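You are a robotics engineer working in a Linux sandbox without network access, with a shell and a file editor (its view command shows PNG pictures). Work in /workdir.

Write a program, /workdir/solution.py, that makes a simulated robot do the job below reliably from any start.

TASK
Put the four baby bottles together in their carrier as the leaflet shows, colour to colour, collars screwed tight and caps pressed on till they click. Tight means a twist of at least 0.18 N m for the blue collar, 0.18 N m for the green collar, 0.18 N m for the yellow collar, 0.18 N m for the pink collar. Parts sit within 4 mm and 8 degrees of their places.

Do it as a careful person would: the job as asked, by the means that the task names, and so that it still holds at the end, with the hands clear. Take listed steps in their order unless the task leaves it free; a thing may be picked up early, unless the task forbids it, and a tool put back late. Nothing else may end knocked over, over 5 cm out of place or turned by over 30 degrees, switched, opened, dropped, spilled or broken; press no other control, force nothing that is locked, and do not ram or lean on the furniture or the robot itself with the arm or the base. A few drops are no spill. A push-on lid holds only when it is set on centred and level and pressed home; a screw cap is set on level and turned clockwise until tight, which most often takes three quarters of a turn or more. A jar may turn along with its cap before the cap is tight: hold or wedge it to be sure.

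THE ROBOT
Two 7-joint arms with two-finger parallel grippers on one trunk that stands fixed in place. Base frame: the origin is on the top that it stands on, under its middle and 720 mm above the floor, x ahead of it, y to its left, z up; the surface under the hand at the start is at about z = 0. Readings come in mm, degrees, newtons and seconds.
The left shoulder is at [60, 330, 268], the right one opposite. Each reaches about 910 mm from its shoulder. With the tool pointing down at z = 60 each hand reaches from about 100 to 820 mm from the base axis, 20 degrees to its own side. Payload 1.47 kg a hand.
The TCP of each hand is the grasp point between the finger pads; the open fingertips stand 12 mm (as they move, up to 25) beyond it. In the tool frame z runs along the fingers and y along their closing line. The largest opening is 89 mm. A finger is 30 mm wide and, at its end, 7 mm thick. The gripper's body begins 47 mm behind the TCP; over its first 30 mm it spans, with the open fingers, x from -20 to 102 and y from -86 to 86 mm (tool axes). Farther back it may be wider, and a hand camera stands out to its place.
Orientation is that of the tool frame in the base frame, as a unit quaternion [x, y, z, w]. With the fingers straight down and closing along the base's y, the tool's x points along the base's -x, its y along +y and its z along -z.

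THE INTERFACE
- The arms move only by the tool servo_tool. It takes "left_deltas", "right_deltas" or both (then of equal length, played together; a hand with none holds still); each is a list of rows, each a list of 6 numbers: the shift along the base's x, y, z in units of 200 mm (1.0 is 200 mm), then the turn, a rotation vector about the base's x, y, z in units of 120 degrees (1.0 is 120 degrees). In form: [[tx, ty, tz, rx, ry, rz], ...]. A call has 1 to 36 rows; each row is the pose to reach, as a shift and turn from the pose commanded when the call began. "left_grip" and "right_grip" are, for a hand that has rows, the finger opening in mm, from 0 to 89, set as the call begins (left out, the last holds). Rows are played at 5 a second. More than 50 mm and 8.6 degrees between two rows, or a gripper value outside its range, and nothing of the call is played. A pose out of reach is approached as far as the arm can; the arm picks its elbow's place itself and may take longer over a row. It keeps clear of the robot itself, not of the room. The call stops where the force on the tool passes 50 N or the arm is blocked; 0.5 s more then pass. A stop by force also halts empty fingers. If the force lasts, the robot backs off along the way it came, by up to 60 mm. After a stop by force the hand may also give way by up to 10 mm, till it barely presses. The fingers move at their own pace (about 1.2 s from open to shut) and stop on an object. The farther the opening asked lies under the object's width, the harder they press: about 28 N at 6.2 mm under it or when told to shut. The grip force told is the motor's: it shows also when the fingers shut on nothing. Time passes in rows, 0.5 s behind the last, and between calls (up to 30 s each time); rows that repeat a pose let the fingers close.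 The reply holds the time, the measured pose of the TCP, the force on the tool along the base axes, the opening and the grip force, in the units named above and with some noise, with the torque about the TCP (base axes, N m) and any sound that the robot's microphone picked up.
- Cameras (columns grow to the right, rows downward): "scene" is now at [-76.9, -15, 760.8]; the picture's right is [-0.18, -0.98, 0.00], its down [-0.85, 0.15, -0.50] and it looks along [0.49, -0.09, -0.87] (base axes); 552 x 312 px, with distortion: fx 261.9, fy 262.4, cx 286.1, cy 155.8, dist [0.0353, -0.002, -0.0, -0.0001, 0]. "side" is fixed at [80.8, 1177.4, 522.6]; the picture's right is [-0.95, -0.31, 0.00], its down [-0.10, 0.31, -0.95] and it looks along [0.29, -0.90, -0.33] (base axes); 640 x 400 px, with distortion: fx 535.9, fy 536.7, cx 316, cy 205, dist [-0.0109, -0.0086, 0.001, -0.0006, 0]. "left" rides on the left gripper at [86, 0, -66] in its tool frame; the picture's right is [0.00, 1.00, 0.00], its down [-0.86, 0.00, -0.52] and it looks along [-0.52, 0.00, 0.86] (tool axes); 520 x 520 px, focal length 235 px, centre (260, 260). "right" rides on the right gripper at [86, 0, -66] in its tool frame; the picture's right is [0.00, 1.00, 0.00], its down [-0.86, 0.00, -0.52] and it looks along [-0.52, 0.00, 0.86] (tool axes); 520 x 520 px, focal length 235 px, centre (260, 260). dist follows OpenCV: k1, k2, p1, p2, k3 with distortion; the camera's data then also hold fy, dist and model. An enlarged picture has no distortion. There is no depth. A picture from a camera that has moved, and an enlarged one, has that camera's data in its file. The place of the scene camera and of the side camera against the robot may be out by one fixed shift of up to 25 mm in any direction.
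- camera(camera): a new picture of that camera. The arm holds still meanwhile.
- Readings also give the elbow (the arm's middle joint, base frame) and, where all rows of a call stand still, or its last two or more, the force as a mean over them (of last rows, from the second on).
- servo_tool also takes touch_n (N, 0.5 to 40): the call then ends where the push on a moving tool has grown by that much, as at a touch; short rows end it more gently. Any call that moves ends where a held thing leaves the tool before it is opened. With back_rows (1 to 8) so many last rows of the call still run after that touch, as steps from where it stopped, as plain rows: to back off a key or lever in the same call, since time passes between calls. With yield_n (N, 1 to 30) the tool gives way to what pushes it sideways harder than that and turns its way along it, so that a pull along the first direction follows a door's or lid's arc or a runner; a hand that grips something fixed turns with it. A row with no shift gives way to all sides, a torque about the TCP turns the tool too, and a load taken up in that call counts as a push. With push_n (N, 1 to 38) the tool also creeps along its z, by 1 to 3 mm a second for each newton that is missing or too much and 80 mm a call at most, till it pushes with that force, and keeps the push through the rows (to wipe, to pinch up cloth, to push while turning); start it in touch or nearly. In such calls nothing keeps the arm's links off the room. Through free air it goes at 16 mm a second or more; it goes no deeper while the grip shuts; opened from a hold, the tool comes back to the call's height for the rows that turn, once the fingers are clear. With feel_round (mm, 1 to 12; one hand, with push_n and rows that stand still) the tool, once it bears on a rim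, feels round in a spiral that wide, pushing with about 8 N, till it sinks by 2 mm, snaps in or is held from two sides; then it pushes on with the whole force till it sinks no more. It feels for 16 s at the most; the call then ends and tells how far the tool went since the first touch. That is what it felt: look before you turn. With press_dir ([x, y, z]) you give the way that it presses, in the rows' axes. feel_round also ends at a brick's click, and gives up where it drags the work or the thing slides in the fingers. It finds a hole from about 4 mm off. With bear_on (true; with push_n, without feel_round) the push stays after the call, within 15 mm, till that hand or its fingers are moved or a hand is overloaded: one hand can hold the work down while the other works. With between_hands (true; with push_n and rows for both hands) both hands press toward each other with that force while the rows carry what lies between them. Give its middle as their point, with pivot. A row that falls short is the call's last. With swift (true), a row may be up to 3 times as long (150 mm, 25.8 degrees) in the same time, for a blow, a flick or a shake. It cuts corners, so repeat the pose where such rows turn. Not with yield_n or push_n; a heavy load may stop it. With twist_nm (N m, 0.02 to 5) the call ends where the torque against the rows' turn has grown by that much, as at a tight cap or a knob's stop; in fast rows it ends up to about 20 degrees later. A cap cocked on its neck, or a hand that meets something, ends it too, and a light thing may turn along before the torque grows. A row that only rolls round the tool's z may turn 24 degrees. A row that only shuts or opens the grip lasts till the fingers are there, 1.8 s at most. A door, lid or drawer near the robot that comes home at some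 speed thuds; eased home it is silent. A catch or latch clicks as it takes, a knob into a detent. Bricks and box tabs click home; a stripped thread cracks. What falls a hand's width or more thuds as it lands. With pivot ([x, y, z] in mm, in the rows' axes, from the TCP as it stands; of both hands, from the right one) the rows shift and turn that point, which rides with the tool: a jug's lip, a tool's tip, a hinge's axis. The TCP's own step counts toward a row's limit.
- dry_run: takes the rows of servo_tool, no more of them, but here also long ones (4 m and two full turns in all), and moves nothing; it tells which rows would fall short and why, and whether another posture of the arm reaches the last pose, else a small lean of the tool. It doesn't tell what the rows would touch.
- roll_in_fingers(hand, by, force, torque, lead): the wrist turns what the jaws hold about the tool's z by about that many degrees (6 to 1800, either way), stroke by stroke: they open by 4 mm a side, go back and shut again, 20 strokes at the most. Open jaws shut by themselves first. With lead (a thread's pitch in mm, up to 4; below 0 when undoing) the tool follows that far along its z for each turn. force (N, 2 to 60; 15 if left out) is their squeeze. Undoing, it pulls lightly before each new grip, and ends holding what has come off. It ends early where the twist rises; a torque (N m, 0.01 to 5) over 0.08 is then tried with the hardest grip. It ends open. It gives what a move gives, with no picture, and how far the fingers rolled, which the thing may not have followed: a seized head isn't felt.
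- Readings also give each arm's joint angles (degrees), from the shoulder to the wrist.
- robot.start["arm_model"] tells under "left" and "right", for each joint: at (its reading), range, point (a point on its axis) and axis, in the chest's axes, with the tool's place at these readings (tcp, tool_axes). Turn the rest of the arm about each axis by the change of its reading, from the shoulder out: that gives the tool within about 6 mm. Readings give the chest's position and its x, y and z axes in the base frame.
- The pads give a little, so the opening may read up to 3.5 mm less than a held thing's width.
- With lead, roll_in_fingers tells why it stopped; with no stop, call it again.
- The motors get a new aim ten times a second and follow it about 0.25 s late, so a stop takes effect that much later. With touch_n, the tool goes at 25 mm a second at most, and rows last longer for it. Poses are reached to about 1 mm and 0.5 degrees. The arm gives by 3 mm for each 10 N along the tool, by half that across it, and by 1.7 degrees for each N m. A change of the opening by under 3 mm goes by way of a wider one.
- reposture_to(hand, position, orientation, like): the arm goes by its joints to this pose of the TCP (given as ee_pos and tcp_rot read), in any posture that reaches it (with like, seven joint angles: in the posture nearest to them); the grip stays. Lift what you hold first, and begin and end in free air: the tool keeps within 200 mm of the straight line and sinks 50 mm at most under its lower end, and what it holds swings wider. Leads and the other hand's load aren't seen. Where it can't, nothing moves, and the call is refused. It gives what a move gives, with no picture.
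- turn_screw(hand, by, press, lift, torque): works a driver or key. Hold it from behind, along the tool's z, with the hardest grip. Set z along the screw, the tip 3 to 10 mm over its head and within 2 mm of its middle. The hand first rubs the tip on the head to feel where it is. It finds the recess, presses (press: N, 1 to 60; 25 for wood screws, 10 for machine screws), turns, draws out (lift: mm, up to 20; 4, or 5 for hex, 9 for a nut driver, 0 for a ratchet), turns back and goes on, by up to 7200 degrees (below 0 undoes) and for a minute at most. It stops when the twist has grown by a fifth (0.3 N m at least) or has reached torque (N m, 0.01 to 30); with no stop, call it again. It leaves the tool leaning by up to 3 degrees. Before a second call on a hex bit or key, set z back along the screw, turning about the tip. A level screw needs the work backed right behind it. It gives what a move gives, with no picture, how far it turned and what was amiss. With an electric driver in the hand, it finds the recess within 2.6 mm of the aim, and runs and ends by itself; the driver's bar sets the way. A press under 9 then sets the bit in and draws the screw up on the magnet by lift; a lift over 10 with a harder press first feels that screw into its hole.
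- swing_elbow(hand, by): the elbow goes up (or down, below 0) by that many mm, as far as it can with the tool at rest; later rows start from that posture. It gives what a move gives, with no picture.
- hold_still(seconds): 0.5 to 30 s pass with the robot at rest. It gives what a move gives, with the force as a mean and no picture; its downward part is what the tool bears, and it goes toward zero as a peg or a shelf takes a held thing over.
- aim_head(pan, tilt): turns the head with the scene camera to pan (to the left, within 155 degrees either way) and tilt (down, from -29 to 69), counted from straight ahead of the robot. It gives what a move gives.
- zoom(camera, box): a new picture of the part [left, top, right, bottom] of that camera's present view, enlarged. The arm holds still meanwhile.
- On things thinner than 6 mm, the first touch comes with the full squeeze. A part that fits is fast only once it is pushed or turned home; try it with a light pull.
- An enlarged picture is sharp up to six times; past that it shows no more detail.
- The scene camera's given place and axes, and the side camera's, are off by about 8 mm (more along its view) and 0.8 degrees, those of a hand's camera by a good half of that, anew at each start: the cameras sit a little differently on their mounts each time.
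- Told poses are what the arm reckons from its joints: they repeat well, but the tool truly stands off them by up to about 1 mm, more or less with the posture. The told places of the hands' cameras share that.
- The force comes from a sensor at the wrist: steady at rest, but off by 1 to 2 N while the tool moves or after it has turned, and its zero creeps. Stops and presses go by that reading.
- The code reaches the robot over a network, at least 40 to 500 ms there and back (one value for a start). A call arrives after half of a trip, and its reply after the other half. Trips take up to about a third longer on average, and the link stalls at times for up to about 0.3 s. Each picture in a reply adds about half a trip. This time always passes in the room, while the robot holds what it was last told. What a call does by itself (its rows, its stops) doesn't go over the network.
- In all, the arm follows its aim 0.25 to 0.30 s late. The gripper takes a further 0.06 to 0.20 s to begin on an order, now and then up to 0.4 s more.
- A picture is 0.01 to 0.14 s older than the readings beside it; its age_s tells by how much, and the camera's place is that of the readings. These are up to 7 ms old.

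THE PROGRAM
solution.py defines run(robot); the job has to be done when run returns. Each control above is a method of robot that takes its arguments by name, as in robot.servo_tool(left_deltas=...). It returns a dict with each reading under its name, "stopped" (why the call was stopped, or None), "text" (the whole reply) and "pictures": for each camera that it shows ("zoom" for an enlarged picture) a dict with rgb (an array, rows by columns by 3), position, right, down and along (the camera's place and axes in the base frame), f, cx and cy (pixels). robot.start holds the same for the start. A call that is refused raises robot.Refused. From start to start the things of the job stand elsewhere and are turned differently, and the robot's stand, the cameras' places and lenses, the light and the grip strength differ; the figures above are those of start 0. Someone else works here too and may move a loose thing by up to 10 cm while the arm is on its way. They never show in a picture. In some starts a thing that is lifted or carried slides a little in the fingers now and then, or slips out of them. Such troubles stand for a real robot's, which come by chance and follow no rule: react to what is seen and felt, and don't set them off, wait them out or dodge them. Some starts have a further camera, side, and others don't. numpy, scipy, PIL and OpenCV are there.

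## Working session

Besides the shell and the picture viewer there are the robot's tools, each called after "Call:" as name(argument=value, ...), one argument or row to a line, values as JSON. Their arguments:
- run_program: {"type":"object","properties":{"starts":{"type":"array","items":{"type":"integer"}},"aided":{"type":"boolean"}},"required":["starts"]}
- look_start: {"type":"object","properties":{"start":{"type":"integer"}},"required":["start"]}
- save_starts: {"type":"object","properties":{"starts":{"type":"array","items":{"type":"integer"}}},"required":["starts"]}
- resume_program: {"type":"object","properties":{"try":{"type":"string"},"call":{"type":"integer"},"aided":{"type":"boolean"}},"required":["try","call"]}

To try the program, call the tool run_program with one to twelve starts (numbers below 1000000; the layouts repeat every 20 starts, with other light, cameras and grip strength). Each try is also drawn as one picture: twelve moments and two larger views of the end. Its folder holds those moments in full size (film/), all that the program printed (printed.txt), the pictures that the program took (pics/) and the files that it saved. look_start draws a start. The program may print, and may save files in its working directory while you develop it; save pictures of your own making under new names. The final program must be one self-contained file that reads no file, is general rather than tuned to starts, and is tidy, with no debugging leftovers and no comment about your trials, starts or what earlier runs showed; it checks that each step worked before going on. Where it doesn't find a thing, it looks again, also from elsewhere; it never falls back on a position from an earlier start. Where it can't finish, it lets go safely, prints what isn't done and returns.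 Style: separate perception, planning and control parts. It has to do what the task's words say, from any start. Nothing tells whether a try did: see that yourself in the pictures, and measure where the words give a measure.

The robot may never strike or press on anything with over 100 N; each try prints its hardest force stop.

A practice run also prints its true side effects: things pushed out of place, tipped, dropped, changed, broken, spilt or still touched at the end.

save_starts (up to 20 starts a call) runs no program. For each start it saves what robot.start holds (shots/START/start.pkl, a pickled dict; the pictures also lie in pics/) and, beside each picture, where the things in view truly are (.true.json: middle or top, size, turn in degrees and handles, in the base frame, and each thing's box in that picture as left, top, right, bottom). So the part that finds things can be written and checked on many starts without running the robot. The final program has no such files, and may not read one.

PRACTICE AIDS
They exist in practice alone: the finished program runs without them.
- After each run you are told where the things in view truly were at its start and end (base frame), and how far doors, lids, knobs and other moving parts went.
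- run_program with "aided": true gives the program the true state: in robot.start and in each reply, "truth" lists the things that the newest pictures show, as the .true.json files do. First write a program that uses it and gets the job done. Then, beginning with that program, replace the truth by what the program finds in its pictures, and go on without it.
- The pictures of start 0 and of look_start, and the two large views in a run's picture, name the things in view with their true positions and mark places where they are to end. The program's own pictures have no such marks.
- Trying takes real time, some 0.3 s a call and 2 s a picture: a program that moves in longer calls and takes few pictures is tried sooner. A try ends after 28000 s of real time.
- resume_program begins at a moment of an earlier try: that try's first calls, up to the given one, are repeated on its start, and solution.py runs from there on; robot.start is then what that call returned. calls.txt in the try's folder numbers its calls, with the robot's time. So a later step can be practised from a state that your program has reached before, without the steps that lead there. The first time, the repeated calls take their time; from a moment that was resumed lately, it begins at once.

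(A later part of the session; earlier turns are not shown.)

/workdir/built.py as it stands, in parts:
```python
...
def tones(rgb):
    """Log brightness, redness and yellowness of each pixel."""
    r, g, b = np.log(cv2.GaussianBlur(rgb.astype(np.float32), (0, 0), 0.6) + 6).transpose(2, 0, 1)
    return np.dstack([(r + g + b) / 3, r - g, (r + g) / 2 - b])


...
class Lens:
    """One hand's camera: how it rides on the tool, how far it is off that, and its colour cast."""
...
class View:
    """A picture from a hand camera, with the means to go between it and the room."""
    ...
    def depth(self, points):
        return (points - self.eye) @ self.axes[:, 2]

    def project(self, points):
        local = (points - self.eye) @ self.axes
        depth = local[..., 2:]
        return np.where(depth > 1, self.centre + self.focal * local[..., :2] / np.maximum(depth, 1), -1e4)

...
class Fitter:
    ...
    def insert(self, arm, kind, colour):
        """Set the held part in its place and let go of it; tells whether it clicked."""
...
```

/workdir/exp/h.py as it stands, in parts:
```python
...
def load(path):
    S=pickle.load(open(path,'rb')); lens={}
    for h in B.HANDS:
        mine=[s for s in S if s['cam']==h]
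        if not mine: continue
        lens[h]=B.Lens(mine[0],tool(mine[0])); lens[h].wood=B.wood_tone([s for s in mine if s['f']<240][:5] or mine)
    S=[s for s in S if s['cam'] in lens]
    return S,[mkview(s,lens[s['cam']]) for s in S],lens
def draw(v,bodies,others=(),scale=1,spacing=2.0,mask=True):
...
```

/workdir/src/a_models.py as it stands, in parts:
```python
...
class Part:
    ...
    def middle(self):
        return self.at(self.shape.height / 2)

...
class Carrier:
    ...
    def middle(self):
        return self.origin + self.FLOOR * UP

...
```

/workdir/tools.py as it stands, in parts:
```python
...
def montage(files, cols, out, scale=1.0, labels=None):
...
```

```bash
cd /workdir; cat src/d_find.py; cat exp/h.py tools.py
```

```text
class Ground:
    """What covers the table: bare wood, a mat, or cloth."""
    MAT, CLOTH = 8.0, 25.0

    def __init__(self, views):
        def layers(view):
            red, yellow = view.tones[..., 1], view.tones[..., 2]
            wood = (np.abs(red - 0.3 * yellow) < 0.09) & (np.abs(yellow) < 0.25)
            return np.dstack([wood, red - 0.3 * yellow > 0.25, yellow < -0.35]).astype(np.float32)

        def patches(mask, size):
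            kernel = cv2.getStructuringElement(cv2.MORPH_ELLIPSE, (size, size))
            mask = cv2.morphologyEx(mask.astype(np.uint8), cv2.MORPH_CLOSE, np.ones((5, 5), np.uint8))
            labels, _ = ndimage.label(mask)
            return np.isin(labels, labels[cv2.erode(mask, kernel) > 0]) & (mask > 0)

        self.wood, red, grey = TableGrid.mosaic(views, layers, 0.0).transpose(2, 0, 1)
        self.heights = np.maximum(self.MAT * patches(grey > 0.6, 25), self.CLOTH * patches(red > 0.5, 19))

    def height(self, points):
        return TableGrid.lookup(self.heights, points)

    def bare_places(self, room):
        """Points well away from the table's edges with that many mm of bare wood all round."""
        free = ndimage.distance_transform_edt(self.wood > 0.6) * TableGrid.CELL > room
        top = cv2.fillConvexPoly(np.zeros(free.shape, np.uint8), cv2.convexHull(np.argwhere(free.T).astype(np.int32)), 1)
        free &= ndimage.distance_transform_edt(np.pad(top, 1))[1:-1, 1:-1] * TableGrid.CELL > 70
        return TableGrid.points(0.0)[::6, ::6][free[::6, ::6]]


def find_leaflet(views, ground):
    """The leaflet: a wide, deep patch that is not wood, with wood before it and to both sides."""
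    x, y = np.meshgrid(*[np.arange(-260, 261, TableGrid.CELL)] * 2, indexing="ij")
    half = Leaflet.HALF_WIDTH
    zones = ((x < 0) & (x > -20) & (abs(y) < half), (x > 0) & (x < 130) & (abs(y) < half),
             (x > 0) & (x < 20) & (abs(y) < half), (x > 0) & (x < 30) & (abs(y) > half) & (abs(y) < half + 24))
    template = sum(weight * zone / zone.sum() for weight, zone in zip((1, -1, -1, 1), zones))
    match = cv2.filter2D(ground.wood, -1, template)
    foot = TableGrid.points(0.0)[np.unravel_index(match.argmax(), match.shape)]
    return fit_body(views, Leaflet(foot, np.eye(3)), (), ON_TABLE, (2.0, 1.2))


def best_views(views, point, count):
    """Pictures that show a place large and from different sides."""
    seeing = [v for v in views if v.sees(point + np.array([[0, 0, -12], [0, 0, 12]])).any()]
    chosen = []

    def worth(view):
        novelty = min([angle_between(view.eye - point, v.eye - point) for v in chosen] + [30])
        return (novelty + 5) * view.focal / np.linalg.norm(point - view.eye)

    while seeing and len(chosen) < count:
        chosen.append(max(seeing, key=worth))
        seeing.remove(chosen[-1])
    return chosen


@dataclass
class Sighting:
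    part: Part
    score: float


UNUSUAL = ((0, 12, 25, 65, 80, 110, 125, 160, 175), (0, 0.02, 0.14, 0.14, 0.06, 0.06, 0.14, 0.14, 0.06))


def sight(views, guess, others, stiffness, steps=(3.0, 2.0, 1.2)):
    """Fit a guessed part to the pictures and tell how well it then agrees with them."""
    views = best_views(views, guess.middle, 4)
    part = fit_body(views, guess, others, stiffness, steps)
    evidence = weigh(views, part, others, 1.5)
    sunk, afloat = max(-3 - part.lowest, 0), max(part.lowest - 12, 0)
    doubt = 0.02 * sunk + min(0.01 * afloat, 0.1) + np.interp(part.tilt, *UNUSUAL)
    return Sighting(part, evidence.score * min(1.0, evidence.points / 25) - doubt)


def overlapping(a, b):
    core = a.origin + np.outer(np.linspace(0.15, 0.85, 5) * a.shape.height, a.axis)
    return b.distance(core).min() < 0.4 * a.shape.radius


class PartSearch:
    """Looks in pictures for some of the parts, beside the things whose places are known."""
    STANDING = [UP, -UP]
    FALLEN = STANDING + [heading(a) for a in range(0, 360, 30)] + [unit(heading(a) + UP) for a in range(0, 360, 45)]
    SURE, LEAST = 0.55, 0.28

    def __init__(self, views, ground, known, allowed):
        self.views, self.ground, self.known = views, ground, list(known)
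        self.spots = {colour: [] for colour in PAINTS}
        for height in (20.0, 45.0):
            mosaic = TableGrid.mosaic(views, lambda v: v.paints, height)
            for k, colour in enumerate(PAINTS):
                for spot in TableGrid.peaks(mosaic[..., k], height, 0.12, 40):
                    if allowed(spot) and all(np.linalg.norm((spot - s)[:2]) > 14 for s in self.spots[colour]):
                        self.spots[colour].append(spot)

    def find(self, wanted, guesses=()):
        """Sightings of the wanted parts, which are given as (kind, colour); guesses are tried besides the spots."""
        sightings = [sight(self.views, guess, self.known, looseness(6, 12)) for guess in guesses]
        sightings += self._try(set(wanted), self.STANDING, looseness([15, 15, 0.7], 1.0), self.known, 10)
        sure = [s.part for s in self._choose(sightings, wanted) if s.score > self.SURE]
        missing = {w for w in wanted if wanted.count(w) > sum((p.kind, p.colour) == w for p in sure)}
        sightings += self._try(missing, self.FALLEN, looseness([15, 15, 3], 12.0), self.known + sure, 4)
        parts = [s.part for s in self._choose(sightings, wanted)]
        return [sight(self.views, p, self.known + [o for o in parts if o is not p], looseness(2.0, 3.0), (1.2, 0.3))
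                for p in parts]

    def _resting(self, kind, colour, spot, axis):
        """A part with that axis on the table or on the carrier, with the middle of its paint over spot."""
        part = Part(kind, colour, spot - np.mean(SHAPES[kind].painted) * axis, axis)
        part = part.moved(np.eye(3), (min(self.ground.height(spot), Ground.MAT) - part.lowest) * UP)
        for carrier in (body for body in self.known if isinstance(body, Carrier)):
            while carrier.distance(part.surface()).min() < -2:
                part = part.moved(np.eye(3), 4 * UP)
        return part

    def _try(self, sorts, axes, stiffness, others, most):
        parts = [o for o in others if isinstance(o, Part)]
        sightings = []
        for kind, colour in sorts:
            spots = [s for s in self.spots[colour] if all(p.distance(s[None])[0] > 8 for p in parts)]
            for spot in spots[:most]:
                rough = [sight(self.views, self._resting(kind, colour, spot, axis), others, stiffness, (3.5,))
                         for axis in axes]
                likely = [s.part for s in sorted(rough, key=lambda s: -s.score)[:3] if s.score > 0.08]
                fine = [sight(self.views, part, others, stiffness) for part in likely]
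                sightings += fine + [sight(self.views, s.part.reversed(), others, stiffness)
                                     for s in fine if abs(s.part.tilt - 90) < 20]
        return sightings

    def _choose(self, sightings, wanted):
        """The set of sightings that explains the pictures best with no two parts in one place."""
        def best(pool, kinds):
            if not pool:
                return []
            first, rest = pool[0], pool[1:]
            options = [best(rest, kinds)]
            if first.part.kind in kinds:
                apart = [s for s in rest if not overlapping(s.part, first.part)]
                at = kinds.index(first.part.kind)
                options.append([first] + best(apart, kinds[:at] + kinds[at + 1:]))
            return max(options, key=lambda option: sum(s.score - self.LEAST for s in option))

        chosen = []
        for colour in PAINTS:
            pool, taken = [], [k for k in self.known if isinstance(k, Part)] + [s.part for s in chosen]
            for sighting in sorted(sightings, key=lambda s: -s.score):
                part = sighting.part
                rivals = taken + [s.part for s in pool if s.part.kind == part.kind]
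                if part.colour == colour and sighting.score > self.LEAST and not any(overlapping(part, r) for r in rivals):
                    pool.append(sighting)
            chosen += best(pool[:9], [kind for kind, paint in wanted if paint == colour])
        return chosen
import sys, pickle, numpy as np, cv2, time
sys.path.insert(0,'/workdir')
import built as B, tools
from scipy.spatial.transform import Rotation as Rot
np.set_printoptions(precision=2,suppress=True,linewidth=200)
def tool(s):
    h=s['cam']; st=s['st']; return np.array(st[h+'_ee_pos']),Rot.from_quat(st[h+'_tcp_rot']).as_matrix()
def mkview(s,lens):
    v=B.View(s,lens,tool(s)[0],s['st'][s['cam']+'_gripper_width']); v.rgb=s['rgb']; return v
def load(path):
    S=pickle.load(open(path,'rb')); lens={}
    for h in B.HANDS:
        mine=[s for s in S if s['cam']==h]
        if not mine: continue
        lens[h]=B.Lens(mine[0],tool(mine[0])); lens[h].wood=B.wood_tone([s for s in mine if s['f']<240][:5] or mine)
    S=[s for s in S if s['cam'] in lens]
    return S,[mkview(s,lens[s['cam']]) for s in S],lens
def draw(v,bodies,others=(),scale=1,spacing=2.0,mask=True):
    im=cv2.resize(v.rgb,None,fx=scale,fy=scale,interpolation=cv2.INTER_CUBIC).copy()
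    if mask:
        c,_=cv2.findContours(cv2.resize(1-v.open,None,fx=scale,fy=scale,interpolation=cv2.INTER_NEAREST),cv2.RETR_LIST,cv2.CHAIN_APPROX_NONE); cv2.drawContours(im,c,-1,(90,0,160),1)
    for b in bodies:
        e=b.edges(v.eye,spacing); e=e[~B.blocked(e.points,v.eye,[o for o in others if o is not b])]
        for p,k in zip((v.project(e.points)+.5)*scale-.5,e.paint):
            if abs(p).max()<5000: cv2.circle(im,(int(p[0]*16),int(p[1]*16)),14,(255,0,0) if k>=0 else (0,255,255),-1,cv2.LINE_AA,4)
    return im
import glob,os
RUNS=sorted(glob.glob('runs/01[12]_start*/shots.pkl'),key=lambda p:int(p.split('start')[1].split('/')[0]))
def num(p): return int(p.split('start')[1].split('/')[0])
def calibrated(path,fresh=False):
    S,V,lens=load(path); f=path.replace('shots.pkl','cal.pkl')
    if os.path.exists(f) and not fresh:
        err,o,fr,col=pickle.load(open(f,'rb')); c=B.Carrier(o,fr,col)
        for h in lens: lens[h].error=err[h]
        for v in V: v.remount()
    else:
        W=[v for s,v in zip(S,V) if 'thing' not in s]
        c=B.find_carrier([v for v in W if v.focal<240]); c=B.calibrate(W,c,[])
        for v in V: v.remount()
        pickle.dump(({h:lens[h].error for h in lens},c.origin,c.frame,c.colours),open(f,'wb'))
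    return S,V,lens,c
def topart(t):
    n=t['name']; kind='teat' if 'teat' in n else 'cap' if 'cap' in n else 'collar' if 'collar' in n else 'bottle' if 'baby' in n else None
    if kind: return B.Part(kind,'amber' if kind=='teat' else n.split()[0],np.array(t['centre'])-B.UP*B.SHAPES[kind].height/2)
LAY=pickle.load(open('/workdir/layouts.pkl','rb'))
import numpy as np, cv2, json, pickle, glob
from PIL import Image
def montage(files, cols, out, scale=1.0, labels=None):
    ims=[np.array(Image.open(f).convert('RGB')) if isinstance(f,str) else f for f in files]
    ims=[cv2.resize(i,None,fx=scale,fy=scale,interpolation=cv2.INTER_CUBIC if scale>1 else cv2.INTER_AREA) if scale!=1 else i.copy() for i in ims]
    h=max(i.shape[0] for i in ims); w=max(i.shape[1] for i in ims)
    rows=(len(ims)+cols-1)//cols
    M=np.zeros((rows*h,cols*w,3),np.uint8)
    for k,i in enumerate(ims):
        i=np.ascontiguousarray(i)
        if labels is not None: cv2.putText(i,str(labels[k]),(3,14),cv2.FONT_HERSHEY_SIMPLEX,0.5,(255,255,0),1)
        r,c=divmod(k,cols); M[r*h:r*h+i.shape[0],c*w:c*w+i.shape[1]]=i
    Image.fromarray(M).save(out)
def proj(p,X):
    X=np.asarray(X,float)-np.asarray(p['position']); x=X@np.asarray(p['right']); y=X@np.asarray(p['down']); z=X@np.asarray(p['along'])
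    z=np.where(z<1,np.nan,z); x=x/z; y=y/z
    if p.get('dist') is not None:
        k=p['dist']; r2=x*x+y*y; g=1+k[0]*r2+k[1]*r2*r2; x=x*g; y=y*g
    return np.stack([p['cx']+p['f']*x-.5,p['cy']+p.get('fy',p['f'])*y-.5],-1)
def ray(p,u,v):
    x=(u+.5-p['cx'])/p['f']; y=(v+.5-p['cy'])/p.get('fy',p['f'])
    if p.get('dist') is not None:
        k=p['dist']; x0,y0=x,y
        for _ in range(8): r2=x*x+y*y; g=1+k[0]*r2+k[1]*r2*r2; x=x0/g; y=y0/g
    d=np.asarray(p['right'])*x+np.asarray(p['down'])*y+np.asarray(p['along']); return np.asarray(p['position']),d/np.linalg.norm(d)
def ortho(p,z=0,xs=(800,-200),ys=(850,-900),res=3,grid=100):
    x,y=np.meshgrid(np.arange(xs[0],xs[1],-res),np.arange(ys[0],ys[1],-res),indexing='ij')
    uv=np.nan_to_num(proj(p,np.stack([x,y,x*0+z],-1)),nan=-9).astype(np.float32)
    im=cv2.remap(p['rgb'],uv[...,0],uv[...,1],cv2.INTER_LINEAR)
    if grid:
        m=((x%grid)<res)|((y%grid)<res); im[m]=(im[m]*0.6+np.array([0,255,255])*.4).astype(np.uint8)
        m=(abs(x)<res)|(abs(y)<res); im[m]=(255,0,0)
    return im
```

```bash
cd /workdir; cat src/c_find.py; cat > exp/fits.py <<'EOF'
import sys; sys.path.insert(0,'/workdir/exp')
from h import *
import json
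from PIL import Image
def obj(x):
    if isinstance(x,list): return [obj(y) for y in x]
    if isinstance(x,tuple) and x and x[0] in('Part','Carrier','Leaflet'): return getattr(B,x[0])(**x[1])
    return x
def loadpic(run,n):
    f=glob.glob(f'{run}/pics/{n:03d}_*.json'); f=[g for g in f if 'true' not in g][0]
    p=json.load(open(f)); p['rgb']=np.array(Image.open(f[:-5]+'.png').convert('RGB')); return p
def recs(run):
    R=pickle.load(open(run+'/fits.pkl','rb'))
    return [{k:obj(v) for k,v in r.items()} for r in R]
def viewof(run,r):
    have=sorted(int(os.path.basename(f)[:3]) for f in glob.glob(run+'/pics/*_zoom.png'))
    n=max(k for k in have if k<=r['n']); p=loadpic(run,n)
    lens=B.Lens.__new__(B.Lens); vars(lens).update(r['lens'])
    v=B.View(p,lens,r['tcp'],r['opening']); v.rgb=p['rgb']; return v
def true_of(r,part):
    key={"bottle": part.colour + " baby", "teat": "teat", "collar": part.colour + " collar", "cap": part.colour + " bottle cap"}[part.kind]
    c=[t for t in r['truth'] if key in t['name']]
    return min(c,key=lambda t:np.linalg.norm(part.middle-t['centre'])) if c else None
EOF
cat > exp/w1.py <<'EOF'
from fits import *
run='runs/014_start3'; R=recs(run); ims=[]
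for r in R:
    if r['n'] in (161,176,183,213) and isinstance(r['result'],B.Part):
        v=viewof(run,r); print(r['n'],v.rgb.shape,r['guess'].middle,r['guess'].axis,r['result'].middle,r['result'].axis,true_of(r,r['result']))
        if r['n'] in (183,213): ims+=[v.rgb,draw(v,[r['result']],spacing=2.5)]
tools.montage(ims,2,'view/a.png')
EOF
python exp/w1.py; cat runs/014_start3/pics/183_zoom.json
```

```text
class TableGrid:
    """Cells over the part of the table that the arms can reach."""
    CELL = 4.0
    X = np.arange(-120.0, 800.0, CELL)
    Y = np.arange(-900.0, 860.0, CELL)

    @classmethod
    def points(cls, height):
        x, y = np.meshgrid(cls.X, cls.Y, indexing="ij")
        return np.dstack([x, y, np.full_like(x, height)])

    @classmethod
    def mosaic(cls, views, layer, height):
        """An image layer of the views, laid on a level plane and averaged over those that see each cell."""
        points = cls.points(height)
        total, count = 0.0, 1e-6
        for view in views:
            pixels = view.project(points)
            steepness = unit(view.eye - points)[..., 2]
            weight = view.sample(view.open, pixels, smooth=False) * np.clip(steepness, 0, 0.8) ** 3
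            total, count = total + view.sample(layer(view), pixels) * weight[..., None], count + weight
        return total / count[..., None]

    @classmethod
    def peaks(cls, image, height, least, most):
        image = cv2.GaussianBlur(image.astype(np.float32), (0, 0), 1.8)
        rows, columns = np.nonzero((image == ndimage.maximum_filter(image, 9)) & (image > least))
        order = np.argsort(-image[rows, columns])[:most]
        return [np.array([cls.X[rows[k]], cls.Y[columns[k]], height]) for k in order]

    @classmethod
    def lookup(cls, image, points):
        rows = np.clip(np.round((points[..., 0] - cls.X[0]) / cls.CELL).astype(int), 0, len(cls.X) - 1)
        columns = np.clip(np.round((points[..., 1] - cls.Y[0]) / cls.CELL).astype(int), 0, len(cls.Y) - 1)
        return image[rows, columns]


@dataclass
class Evidence:
    """How well a body's edges agree with the pictures.

    outline: how cleanly its paint ends where it should, and how much of its glass is there;
    creases: the share of its other edges that are there; points: how much outline was in sight."""
    outline: float = 0.0
    creases: float = 0.0
    points: int = 0

    @property
    def score(self):
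        return 0.85 * self.outline + 0.15 * self.creases


def weigh(views, body, others, step):
    scans = [s for s in (scan_edges(v, body, others, step) for v in views) if s]
    if not scans:
        return Evidence()
    paint, contrast, inside, response = (np.concatenate([getattr(s, name) for s in scans])
                                         for name in ("paint", "contrast", "inside", "response"))
    near = slice(Scan.REACH - 1, Scan.REACH + 2)
    outline = np.where(paint == GLASS, inside[:, Scan.REACH - 1], contrast[:, near].max(1))[paint != UNPAINTED]
    sharp = (response[:, near].max(1) > 0.1) & (np.abs(response[:, 5:-5].argmax(1) + 5 - Scan.REACH) <= 1)
    creases = sharp[(paint == UNPAINTED) | (paint == GLASS)]
    return Evidence(float(outline.sum() / (len(outline) + 3)), float((creases.sum() + 2) / (len(creases) + 4)), len(outline))


ON_TABLE = looseness([20, 20, 0.05], [0.05, 0.05, 10])


def guess_carriers(view):
    """Places where the picture shows four differently coloured labels in a row."""
    paints = TableGrid.mosaic([view], lambda v: v.paints, Carrier.FLOOR)[..., :4].astype(np.float32)
    blurred = cv2.GaussianBlur(paints, (0, 0), 1.0)
    spots = [p for k in range(4) for p in TableGrid.peaks(paints[..., k], Carrier.FLOOR, 0.2, 25)]
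    for first in spots:
        for second in spots:
            gaps = np.linalg.norm(second - first) / Carrier.PITCH
            if abs(gaps - 3) > 0.3:
                continue
            row, middle = unit(second - first), (first + second) / 2
            shares = TableGrid.lookup(blurred, middle + np.outer(np.arange(-1.5, 2) * Carrier.PITCH, row))
            if len(set(shares.argmax(1))) == 4 and shares.max(1).min() > 0.25:
                frame = np.c_[row, np.cross(UP, row), UP]
                yield Carrier(middle - frame @ Carrier.LABEL.mean(0), frame, tuple(COLOURS[k] for k in shares.argmax(1)))


def find_carrier(views):
    """The carrier as most of the pictures have it, or None."""
    found = []
    for view in views:
        for guess in guess_carriers(view):
            carrier = fit_body([view], guess, (), looseness([20, 20, 4], [0.5, 0.5, 10]), (2.0, 1.5, 1.0))
            evidence = weigh([view], carrier, (), 2.0)
            found.append((carrier, max(evidence.score - 0.25, 0) ** 2 * evidence.points))

    def votes(entry):
        return entry[1] + sum(vote for other, vote in found if np.linalg.norm(other.origin - entry[0].origin) < 30)

    best = max(found, key=votes, default=None)
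    if best is None or votes(best) == 0:
        return None
    row = unit(best[0].frame[:, 0] * [1, 1, 0])
    return replace(best[0], origin=best[0].origin * [1, 1, 0], frame=np.c_[row, np.cross(UP, row), UP])


def calibrate(views, carrier, others):
    """Correct the cameras' mounts, and the carrier's place, from pictures of it taken from several sides."""
    lenses = list({id(v.lens): v.lens for v in views}.values())
    stiffness = np.zeros((6 + 6 * len(lenses),) * 2)
    stiffness[:6, :6] = ON_TABLE
    for k in range(6, len(stiffness), 6):
        stiffness[k:k + 6, k:k + 6] = looseness([4, 4, 8], 0.5)
    for step in (2.0, 1.4, 1.0, 0.6, 0.4, 0.4):
        scans = [s for s in (scan_edges(v, carrier, others, step) for v in views) if s]
        jacobians = []
        for scan in scans:
            view = scan.view
            column = 6 + 6 * [id(lens) for lens in lenses].index(id(view.lens))
            jacobian = np.zeros((len(scan.points), len(stiffness)))
            jacobian[:, :6] = motion_jacobian(scan, carrier.middle)
            jacobian[:, column:column + 6] = -motion_jacobian(scan, view.eye) @ np.kron(np.eye(2), view.axes)
            jacobians.append(jacobian)
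        motion = solve_edges(scans, jacobians, stiffness, -np.r_[np.zeros(6), *[lens.error for lens in lenses]])
        carrier = nudged(carrier, motion[:6])
        for lens, change in zip(lenses, motion[6:].reshape(-1, 6)):
            lens.error = lens.error + change
        for view in views:
            view.remount()
    return carrier

161 (520, 520, 3) [499.63 546.84  54.93] [-0.   -0.03  1.  ] [499.7  546.18  55.57] [0. 0. 1.] {'name': 'blue baby bottle', 'centre': [500.0, 546.0, 55.0], 'size': [51.0, 51.0, 110.0], 'yaw': 103.0, 'tilt': 0, 'foot_top_z': [0.0, 110.0]}
176 (520, 520, 3) [458.69 387.67  56.95] [-0.01  0.01  1.  ] [460.21 385.05  63.28] [0. 0. 1.] {'name': 'blue baby bottle', 'centre': [460.0, 385.0, 63.0], 'size': [51.0, 51.0, 110.0], 'yaw': 84.0, 'tilt': 0, 'foot_top_z': [8.0, 118.0]}
183 (520, 520, 3) [372.6  151.13 105.35] [ 0.01 -0.    1.  ] [371.88 152.18 108.94] [ 0.04 -0.05  1.  ] {'name': 'blue baby bottle', 'centre': [374.0, 150.0, 109.0], 'size': [51.0, 51.0, 110.0], 'yaw': 42.0, 'tilt': 0, 'foot_top_z': [53.0, 164.0]}
213 (520, 520, 3) [ 479.46 -107.72   96.84] [-0. -0.  1.] [ 478.89 -106.98   97.49] [ 0.03 -0.08  1.  ] {'name': 'blue baby bottle', 'centre': [480.0, -110.0, 95.0], 'size': [51.0, 51.0, 110.0], 'yaw': 27.0, 'tilt': 3, 'foot_top_z': [39.0, 152.0]}cat: runs/014_start3/pics/183_zoom.json: No such file or directory
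```

View /workdir/view/a.png

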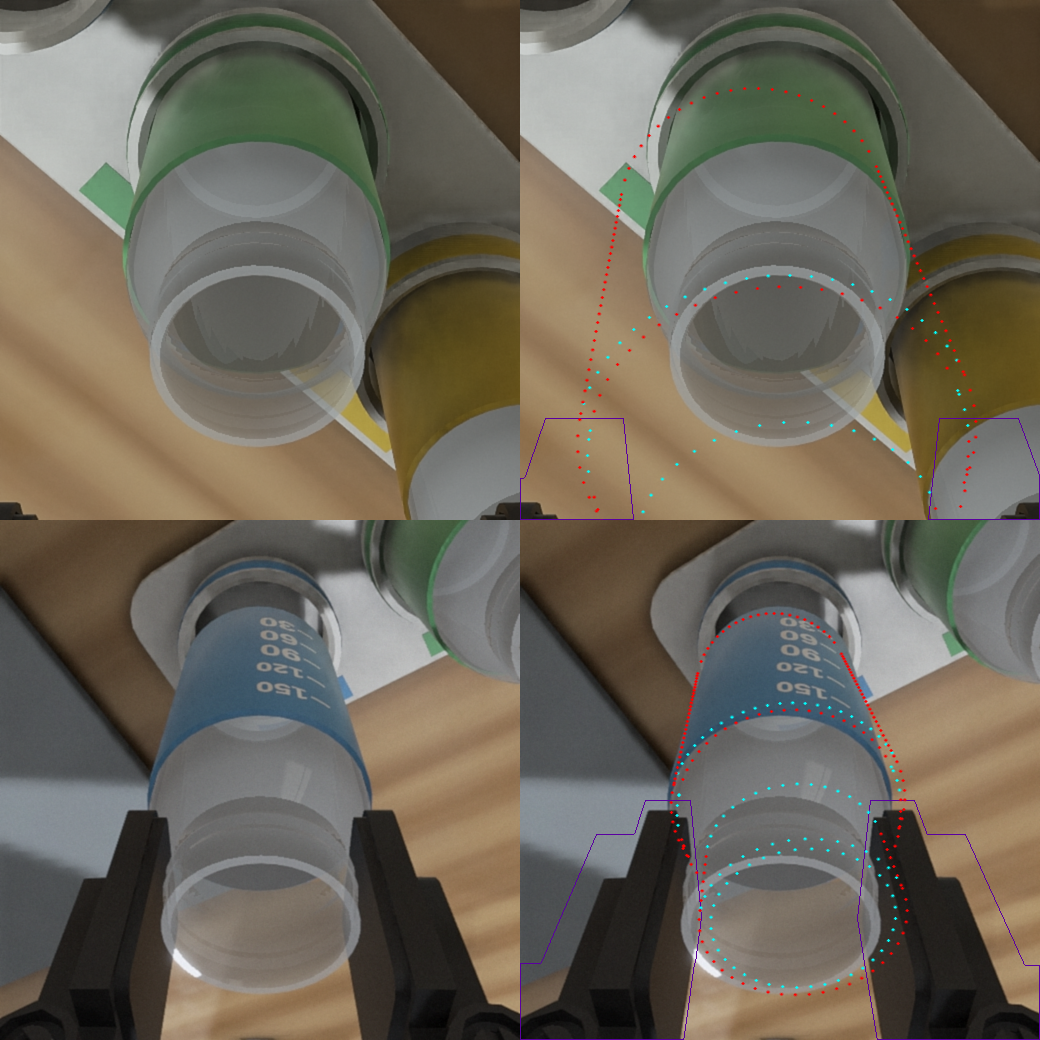

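```bash
cd /workdir; ls runs/014_start3/pics | grep png | tr '\n' ' '; sed -n '180,186p' runs/014_start3/calls.txt | cut -c1-200
```

```text
000_left.png 000_right.png 000_scene.png 000_side.png 006_right.png 007_zoom.png 011_right.png 014_right.png 018_right.png 019_zoom.png 022_right.png 023_zoom.png 027_right.png 028_zoom.png 034_left.png 035_zoom.png 038_left.png 039_zoom.png 043_left.png 046_left.png 047_zoom.png 051_left.png 052_zoom.png 056_left.png 057_zoom.png 061_zoom.png 062_left.png 078_right.png 088_zoom.png 089_left.png 093_zoom.png 094_left.png 103_zoom.png 111_zoom.png 112_left.png 122_zoom.png 130_zoom.png 131_left.png 139_zoom.png 144_zoom.png 148_zoom.png 149_left.png 157_zoom.png 162_zoom.png 168_zoom.png 169_right.png 177_zoom.png 182_zoom.png 188_zoom.png 189_left.png 201_left.png 204_zoom.png 205_left.png 213_zoom.png 219_zoom.png 226_zoom.png 232_zoom.png 238_zoom.png 245_zoom.png 257_zoom.png 258_right.png 261_zoom.png 262_right.png 271_zoom.png 278_zoom.png 283_zoom.png 289_zoom.png 290_left.png 297_zoom.png 303_zoom.png 311_zoom.png 312_right.png 318_left.png 321_left.png 324_zoom.png 325_left.png 333_zoom.png 336_zoom.png 341_zoom.png 344_zoom.png 345_left.png 353_zoom.png 358_zoom.png 361_zoom.png 362_left.png 370_zoom.png 376_zoom.png 382_zoom.png 388_zoom.png 393_zoom.png 399_zoom.png 400_right.png 407_zoom.png 414_zoom.png 415_right.png 423_zoom.png 430_zoom.png 431_right.png 439_zoom.png 458_zoom.png 459_right.png 467_zoom.png 473_zoom.png 479_zoom.png 485_zoom.png 491_zoom.png 180 298.2 s servo_tool
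181 298.5 s dry_run
182 301.6 s servo_tool
183 301.8 s zoom
184 303.1 s servo_tool
185 304.8 s servo_tool
186 305.9 s servo_tool
```

```bash
cd /workdir; python - <<'EOF'
import re
s=open('exp/fits.py').read()
s=s.replace("""    have=sorted(int(os.path.basename(f)[:3]) for f in glob.glob(run+'/pics/*_zoom.png'))
    n=max(k for k in have if k<=r['n']); p=loadpic(run,n)
""","""    have=sorted((int(os.path.basename(f).split('_')[0]),f) for f in glob.glob(run+'/pics/*.png'))
    have=[h for h in have if h[0]>0]
    k=r['pic']-1
    while 'zoom' not in have[k][1]: k-=1
    p=loadpic(run,have[k][0])
""")
open('exp/fits.py','w').write(s)
EOF
python exp/w1.py >/dev/null
```

```text
(no output)
```

View /workdir/view/a.png

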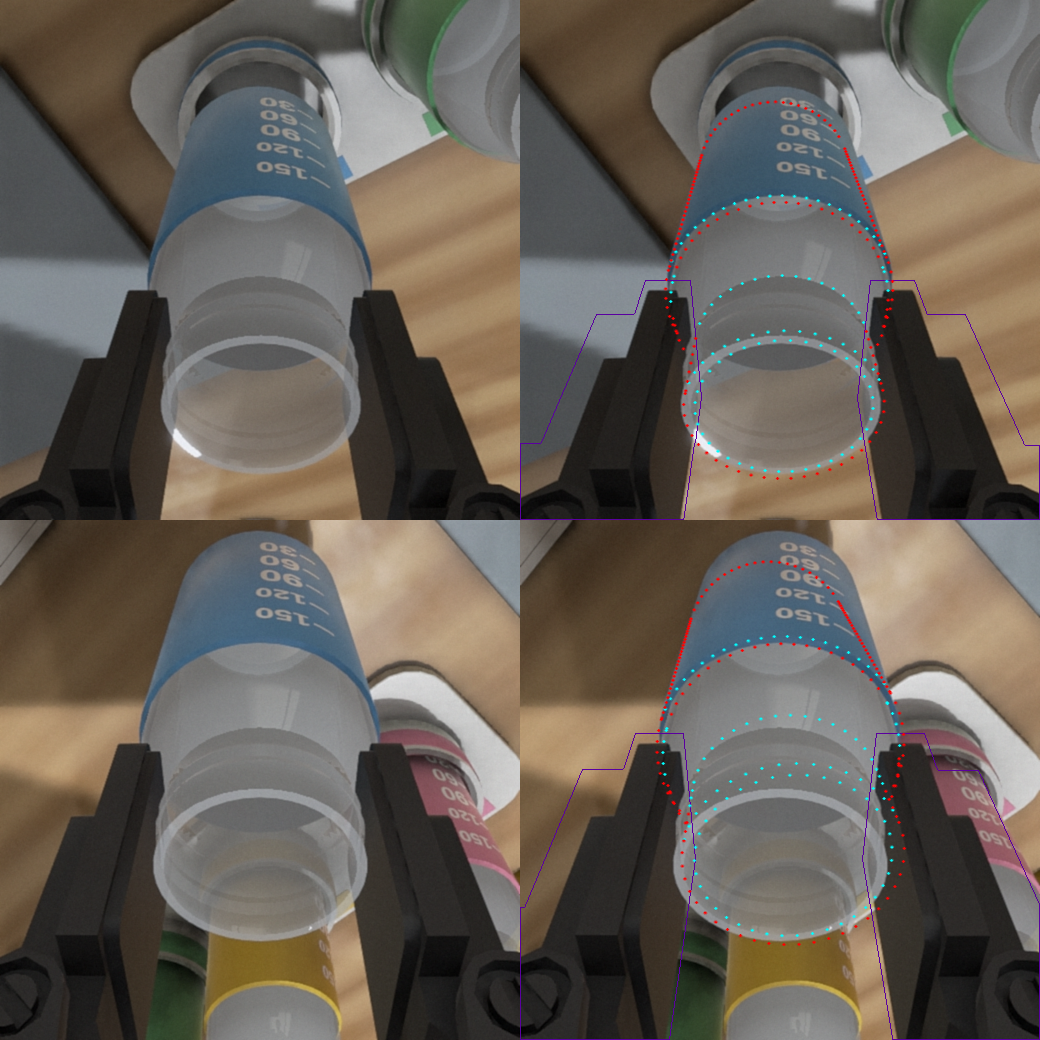

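```bash
cd /workdir; cat > exp/w1.py <<'EOF'
from fits import *
run='runs/014_start3'; R=recs(run); ims=[]
for r in R:
    if r['n'] in (161,176,183,213) and isinstance(r['result'],B.Part):
        v=viewof(run,r)
        ims+=[draw(v,[r['result']],spacing=2.5),np.dstack([(v.paints[...,0]*255).astype(np.uint8)]*3)]
        if r['n']==183: print(v.lens.wood,[v.tones[y,240].round(2) for y in range(75,200,12)])
tools.montage(ims,4,'view/a.png',0.7)
EOF
python exp/w1.py
```

```text
[0.2  0.37] [array([ 4.31, -0.2 , -0.35], dtype=float32), array([ 4.41, -0.22, -0.39], dtype=float32), array([ 4.68, -0.3 , -0.49], dtype=float32), array([ 4.59, -0.36, -0.56], dtype=float32), array([ 4.55, -0.42, -0.61], dtype=float32), array([ 4.55, -0.44, -0.64], dtype=float32), array([ 4.51, -0.47, -0.67], dtype=float32), array([ 4.46, -0.51, -0.7 ], dtype=float32), array([ 4.46, -0.53, -0.72], dtype=float32), array([ 4.46, -0.53, -0.72], dtype=float32), array([ 4.44, -0.52, -0.75], dtype=float32)]
```

View /workdir/view/a.png

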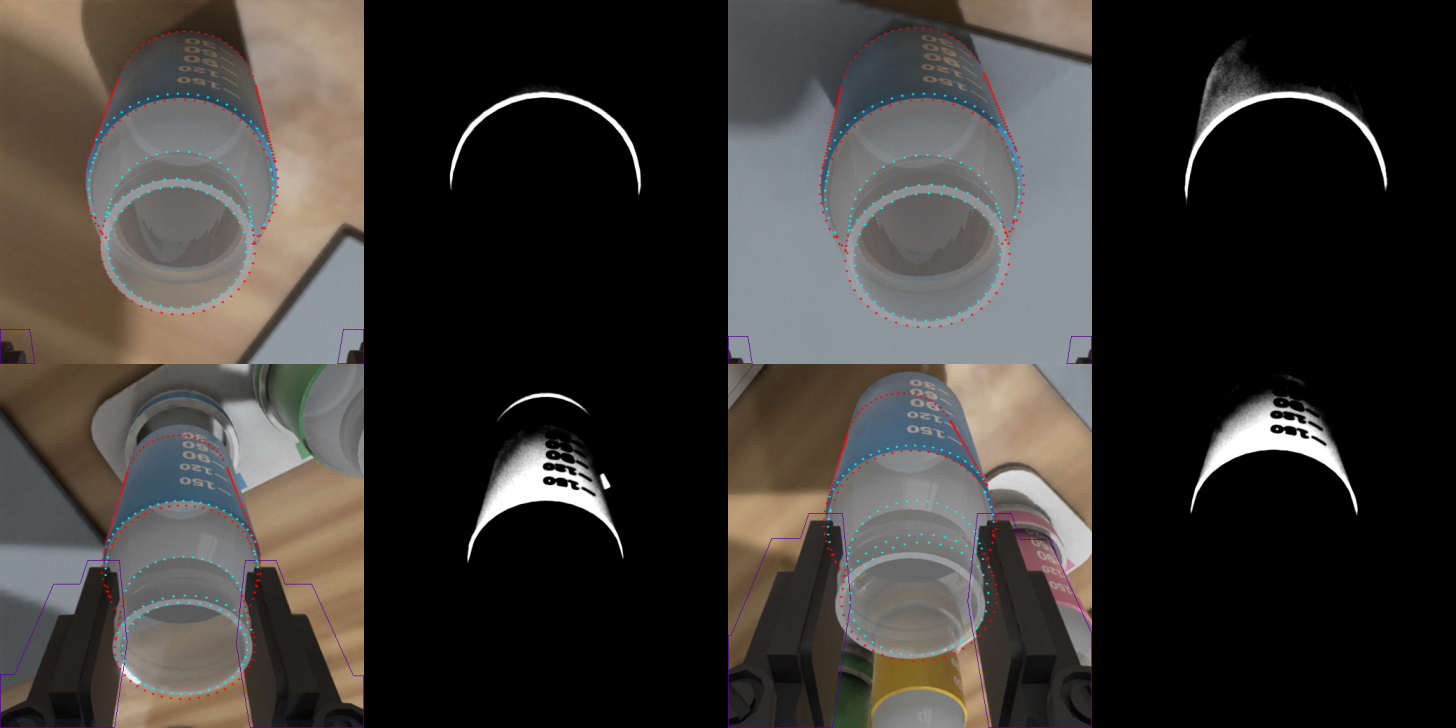

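```bash
cd /workdir; sed -n '246,402p' runs/014_start3/log.txt | grep -v "zoom\|camera" | sed -e 's/ q \[[^]]*\]//' | cut -c1-175 | awk 'NR>=1' | grep -n "examine\|check_seated\|touch_n\|sight\|search\|_find\|dry" | cut -c1-190
```

```text
3:#225 [352] sight 0.49 blue bottle [ 484.5 -120.6   59.7] t6.2 ERR [-0.5 -1.6  4.7] tilt 0 moved [  4.1 -11.8  -0.2]
4:#225 [352] _find -> 2 views, gone ['blue bottle'] 0.41 blue bottle [ 486.1 -119.    53.9] t0.0 ERR [ 1.1  0.  -1.1] tilt 0
7:#229 [356] sight 0.52 blue bottle [ 483.9 -121.4   58. ] t10.9 ERR [-1.1 -2.4  3. ] tilt 0 moved [-0.7 -0.8 -1.7]
9:#231 [360]    r 8 {'touch_n': 5} [ 491.9 -112.4  121.2] [-146.    3.  -10.] F [-0.1, 0.1, -0.1] Mz 0.0 w 48.0 
12:#234 [364]   dry right hand would fall short: row 12, 13, 14, 15 (row 12: joint 1 at its end (1 is at the shoulder); short by 25.0 mm and 2.0 degrees; another posture of the a
13:#235 [364]   dry right hand would fall short: row 14, 15, 16, 17 (row 14: joint 1 at its end (1 is at the shoulder); short by 13.0 mm and 1.0 degrees; another posture of the a
15:#238 [371] examine_held -> 0.67/135 origin [  7.4  -0.4 122.9] lean -6.6 roll 0.3 blue bottle [373.5 150.9 101.4] t6.4 ERR [-0.5 -2.1 -0.6] tilt 10
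16:#238 [371] examine_seat -> 0.61 carrier [374.1  31.1   0. ] 90.2 [373.6 151.1   8.1]
18:#240 [374]    r 9 {'touch_n': 5} [376.7 157.4 151.2] [-120.    0.   -6.] F [-0.2, -0.2, 0.4] Mz 0.01 w 35.2 ["stopped in row 5 (right hand): the force on the tool changed by a
21:#244 [377] examine_held -> 0.66/136 origin [  9.7  -0.9 122.8] lean -8.1 roll 0.9 blue bottle [374.5 151.3 105. ] t1.4 ERR [-0.5 -0.7 -1. ] tilt 3
22:#244 [377] examine_seat -> 0.67 carrier [374.3  31.2   0. ] 90.3 [373.7 151.2   8.1]
24:#246 [381]    r 9 {'touch_n': 5} [376.8 158.4 130.4] [-120.    1.   -8.] F [-0.2, 0.2, 2.1] Mz 0.0 w 35.2 
27:#249 [383] check_seated -> 0.65/135 off [0.1 1.5 0.1] blue bottle [373.7 152.7  63.2] t0.3 ERR [0.7 1.7 0.2] tilt 0
31:#255 [396] sight 0.74 teat [271.3 178.4  22.8] t0.5 ERR [ 0.3 -0.6  0.8] tilt 0 moved [-0.  -0.1  2.2]
32:#255 [396] _find -> 1 views, gone ['teat'] 0.30 teat [157.1 150.8  21.6] t179.2 ERR [ 26.1 -10.2  -0.4] tilt 0
34:#257 [401]    l 8 {'touch_n': 5} [271.4 178.9  36.6] [116.  -0.   0.] F [0.2, -0.2, 0.1] Mz -0.01 w 39.6 
38:#262 [408] examine_held -> 0.80/43 origin [-0.7  0.1 37.5] lean -1.2 roll -0.4 teat [373.9 -88.2 160.5] t1.5 ERR [-0.1  0.8 -1.5] tilt 1
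39:#262 [408] examine_seat -> 0.63 carrier [373.   30.4   0. ] 90.1 pink bottle [373.7 -89.6  63. ] t0.0 ERR [ 0.7  0.4 -0. ] tilt 0
41:#264 [412]    l 7 {'touch_n': 5} [374.3 -90.9 147.5] [120.  -1.  -1.] F [-0.4, 0.0, 3.1] Mz 0.0 w 26.8 
44:#267 [414] check_seated -> 0.81/55 off [ 0.3 -0.3  0.6] teat [374.  -89.9 133.4] t0.4 ERR [0.  0.1 0.4] tilt 0
47:#270 [423]   dry right hand would fall short: row 35 (row 35: the arm would meet the robot's body; short by 12.0 mm and 0.0 degrees; another posture of the arm reaches the las
48:#271 [423]   dry right hand would fall short: row 35 (row 35: the arm would meet the robot's body; short by 12.0 mm and 0.0 degrees; another posture of the arm reaches the las
49:#272 [423]   dry right hand would fall short: row 35 (row 35: the arm would meet the robot's body; short by 12.0 mm and 0.0 degrees; another posture of the arm reaches the las
51:#276 [432] sight 0.07 teat [166.1 166.3  16.1] t96.2 ERR [35.1  5.3 -5.9] tilt 0 moved [ 2.4 -4.5 -3.1]
52:#276 [432] _find -> 2 views, gone ['teat'] 
53:#276 [432] search [('teat', 'amber')] [163.7 170.8  19.2]
56:#281 [444] _find -> 1 views, gone [] 
58:#284 [448] _find -> 2 views, gone [] 0.58 teat [615.7 329.7  21.9] t0.4 ERR [-0.3  0.7 -0.1] tilt 0
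59:#284 [448] search -> [] teat [615.7 329.7  21.9] t0.4 ERR [-0.3  0.7 -0.1] tilt 0
62:#288 [454] sight 0.71 teat [467.1 261.8  30.2] t10.9 ERR [ 1.1 -0.2  0.2] tilt 0 moved [-0.7  0.5  2.7]
64:#290 [459]    l 8 {'touch_n': 5} [469.2 260.3  44.3] [132.   1. -11.] F [-0.1, 0.2, 0.0] Mz 0.02 w 40.0 
68:#295 [466] examine_held -> 0.84/44 origin [ 1.1 -0.1 38.4] lean -9.2 roll 0.1 teat [371.5  -8.5 159.7] t9.2 ERR [-0.5  0.5 -1.3] tilt 11
69:#295 [466] examine_seat -> 0.56 carrier [373.2  30.4   0. ] 90.2 yellow bottle [373.9 -10.2  63. ] t0.0 ERR [-0.1 -0.2 -0. ] tilt 0
71:#298 [468] examine_held -> 0.84/45 origin [ 0.8 -0.1 39.4] lean -10.3 roll 0.4 teat [373.   -9.8 162.3] t1.2 ERR [-1.   2.2 -1.7] tilt 2
72:#298 [468] examine_seat -> 0.59 carrier [373.2  30.9   0. ] 90.2 yellow bottle [374.   -9.9  63. ] t0.0 ERR [ 0.   0.1 -0. ] tilt 0
74:#300 [472]    l 7 {'touch_n': 5} [378.7 -14.  147.9] [135.   0. -11.] F [-0.3, 0.6, 1.0] Mz -0.02 w 26.4 
77:#303 [474] check_seated -> 0.69/65 off [ 1.  -1.3  0.6] teat [375.  -11.2 133.4] t0.1 ERR [-0.  -0.2  0.4] tilt 0
80:#307 [481] sight 0.68 teat [131.5 161.3  22.1] t0.2 ERR [0.5 0.3 0.1] tilt 0 moved [0.3 0.  1.6]
82:#309 [486]    l 8 {'touch_n': 5} [131.2 161.8  40.4] [108.   0. -20.] F [-0.1, 0.0, -0.1] Mz 0.0 w 40.4 
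86:#314 [492] examine_held -> 0.82/59 origin [13.2 -0.1 39. ] lean -20.1 roll 0.1 teat [372.6  72.2 161.4] t0.2 ERR [-0.4  1.2 -0.6] tilt 1
87:#314 [492] examine_seat -> 0.62 carrier [373.4  31.    0. ] 90.2 green bottle [373.3  71.2  63. ] t0.0 ERR [0.3 0.2 0. ] tilt 0
89:#316 [496]    l 7 {'touch_n': 5} [374.7  70.1 151.4] [135.   0. -20.] F [-0.3, 0.0, 0.6] Mz -0.01 w 26.8 ["stopped in row 7 (left hand): the force on the tool changed by as mu
92:#319 [499] check_seated -> 0.71/68 off [ 1.3 -0.8  0.4] teat [374.6  70.5 133.3] t0.4 ERR [0.6 0.5 0.3] tilt 0
95:#323 [506] sight 0.67 teat [616.3 329.6  22.6] t0.3 ERR [0.3 0.6 0.6] tilt 0 moved [ 0.6 -0.1  0.6]
96:#323 [506] _find -> 1 views, gone ['pink collar', 'pink cap'] 0.32 pink collar [ 449.3 -766.9   21.3] t41.7 ERR [-151.7 -477.9   11.3] tilt 0
98:#325 [511]    l 8 {'touch_n': 5} [616.2 329.7  40.2] [-98.   0. -20.] F [0.1, 0.1, -0.1] Mz 0.0 w 40.4 
102:#330 [520] examine_held -> 0.78/56 origin [10.2  0.1 40.2] lean -13.5 roll -0.2 teat [371.3 151.5 161.6] t6.4 ERR [-0.7  0.5 -1.4] tilt 1
103:#330 [520] examine_seat -> 0.51 carrier [373.1  30.4   0. ] 90.1 blue bottle [372.8 151.2  63.1] t0.0 ERR [-0.2  0.2  0.1] tilt 0
105:#332 [523]    l 7 {'touch_n': 5} [372.8 150.8 156.2] [150.  -0. -13.] F [-0.1, 0.1, 0.3] Mz -0.02 w 26.4 ["stopped in row 7 (left hand): the force on the tool changed by as mu
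108:#336 [526] examine_held -> 0.83/57 origin [ 9.9  0.2 39.4] lean -9.2 roll -0.3 teat [373.6 150.1 164.1] t4.3 ERR [ 0.6  0.1 -0.9] tilt 9
109:#336 [526] examine_seat -> 0.49 carrier [373.   30.5   0. ] 90.0 blue bottle [372.8 151.3  63.1] t0.0 ERR [-0.2  0.3  0.1] tilt 0
111:#338 [529]    l 7 {'touch_n': 5} [370.6 152.5 155. ] [150.  -0.  -9.] F [-0.1, 0.3, 0.6] Mz 0.02 w 26.4 ["stopped in row 7 (left hand): the force on the tool changed by as muc
114:#342 [532] examine_held -> 0.82/54 origin [ 9.7  0.1 39.5] lean -8.7 roll -0.3 teat [372.7 151.6 162.5] t0.5 ERR [ 0.7 -0.4 -0.5] tilt 14
115:#342 [532] examine_seat -> 0.46 carrier [373.1  30.4   0. ] 90.1 blue bottle [372.8 151.2  63.1] t0.0 ERR [-0.2  0.2  0.1] tilt 0
117:#344 [536]    l 7 {'touch_n': 5} [369.3 153.2 154.2] [150.  -0.  -9.] F [0.1, 0.3, 0.3] Mz 0.01 w 26.4 ["stopped in row 7 (left hand): the force on the tool changed by as much
120:#348 [538] examine_held -> 0.82/55 origin [ 9.5  0.2 39.6] lean -7.7 roll -0.4 teat [373.4 150.4 163.2] t0.9 ERR [ 1.4 -0.6 -0.8] tilt 15
121:#348 [538] examine_seat -> 0.45 carrier [373.3  30.6   0. ] 90.1 blue bottle [372.8 151.5  63.1] t0.0 ERR [-0.2  0.5  0.1] tilt 0
123:#350 [542]    l 7 {'touch_n': 5} [369.6 152.5 153.6] [150.  -0.  -7.] F [-0.1, 0.0, 0.8] Mz 0.01 w 26.4 ["stopped in row 7 (left hand): the force on the tool changed by as muc
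126:#353 [544] check_seated -> 0.68/58 off [-0.9  0.2  2.5] teat [371.9 151.7 135.4] t0.6 ERR [ 0.9 -0.3  0.4] tilt 19
```

```bash
cd /workdir; cat > exp/w1.py <<'EOF'
from fits import *
run='runs/014_start3'; R=recs(run); ims=[]
for r in R:
    if r['n'] in (314,330,348,353) and isinstance(r['result'],B.Part) and r['result'].kind=='teat':
        v=viewof(run,r); c=v.project(r['result'].middle[None])[0]*2; w=int(2*v.focal*33/v.depth(r['result'].middle))
        for im in (draw(v,[],scale=2,mask=False),draw(v,[r['result']],spacing=1.5,scale=2)):
            ims.append(cv2.resize(cv2.getRectSubPix(im,(2*w,2*w),tuple(map(float,c))),(400,400),interpolation=cv2.INTER_AREA))
tools.montage(ims,4,'view/a.png')
EOF
python exp/w1.py
```

```text
(no output)
```

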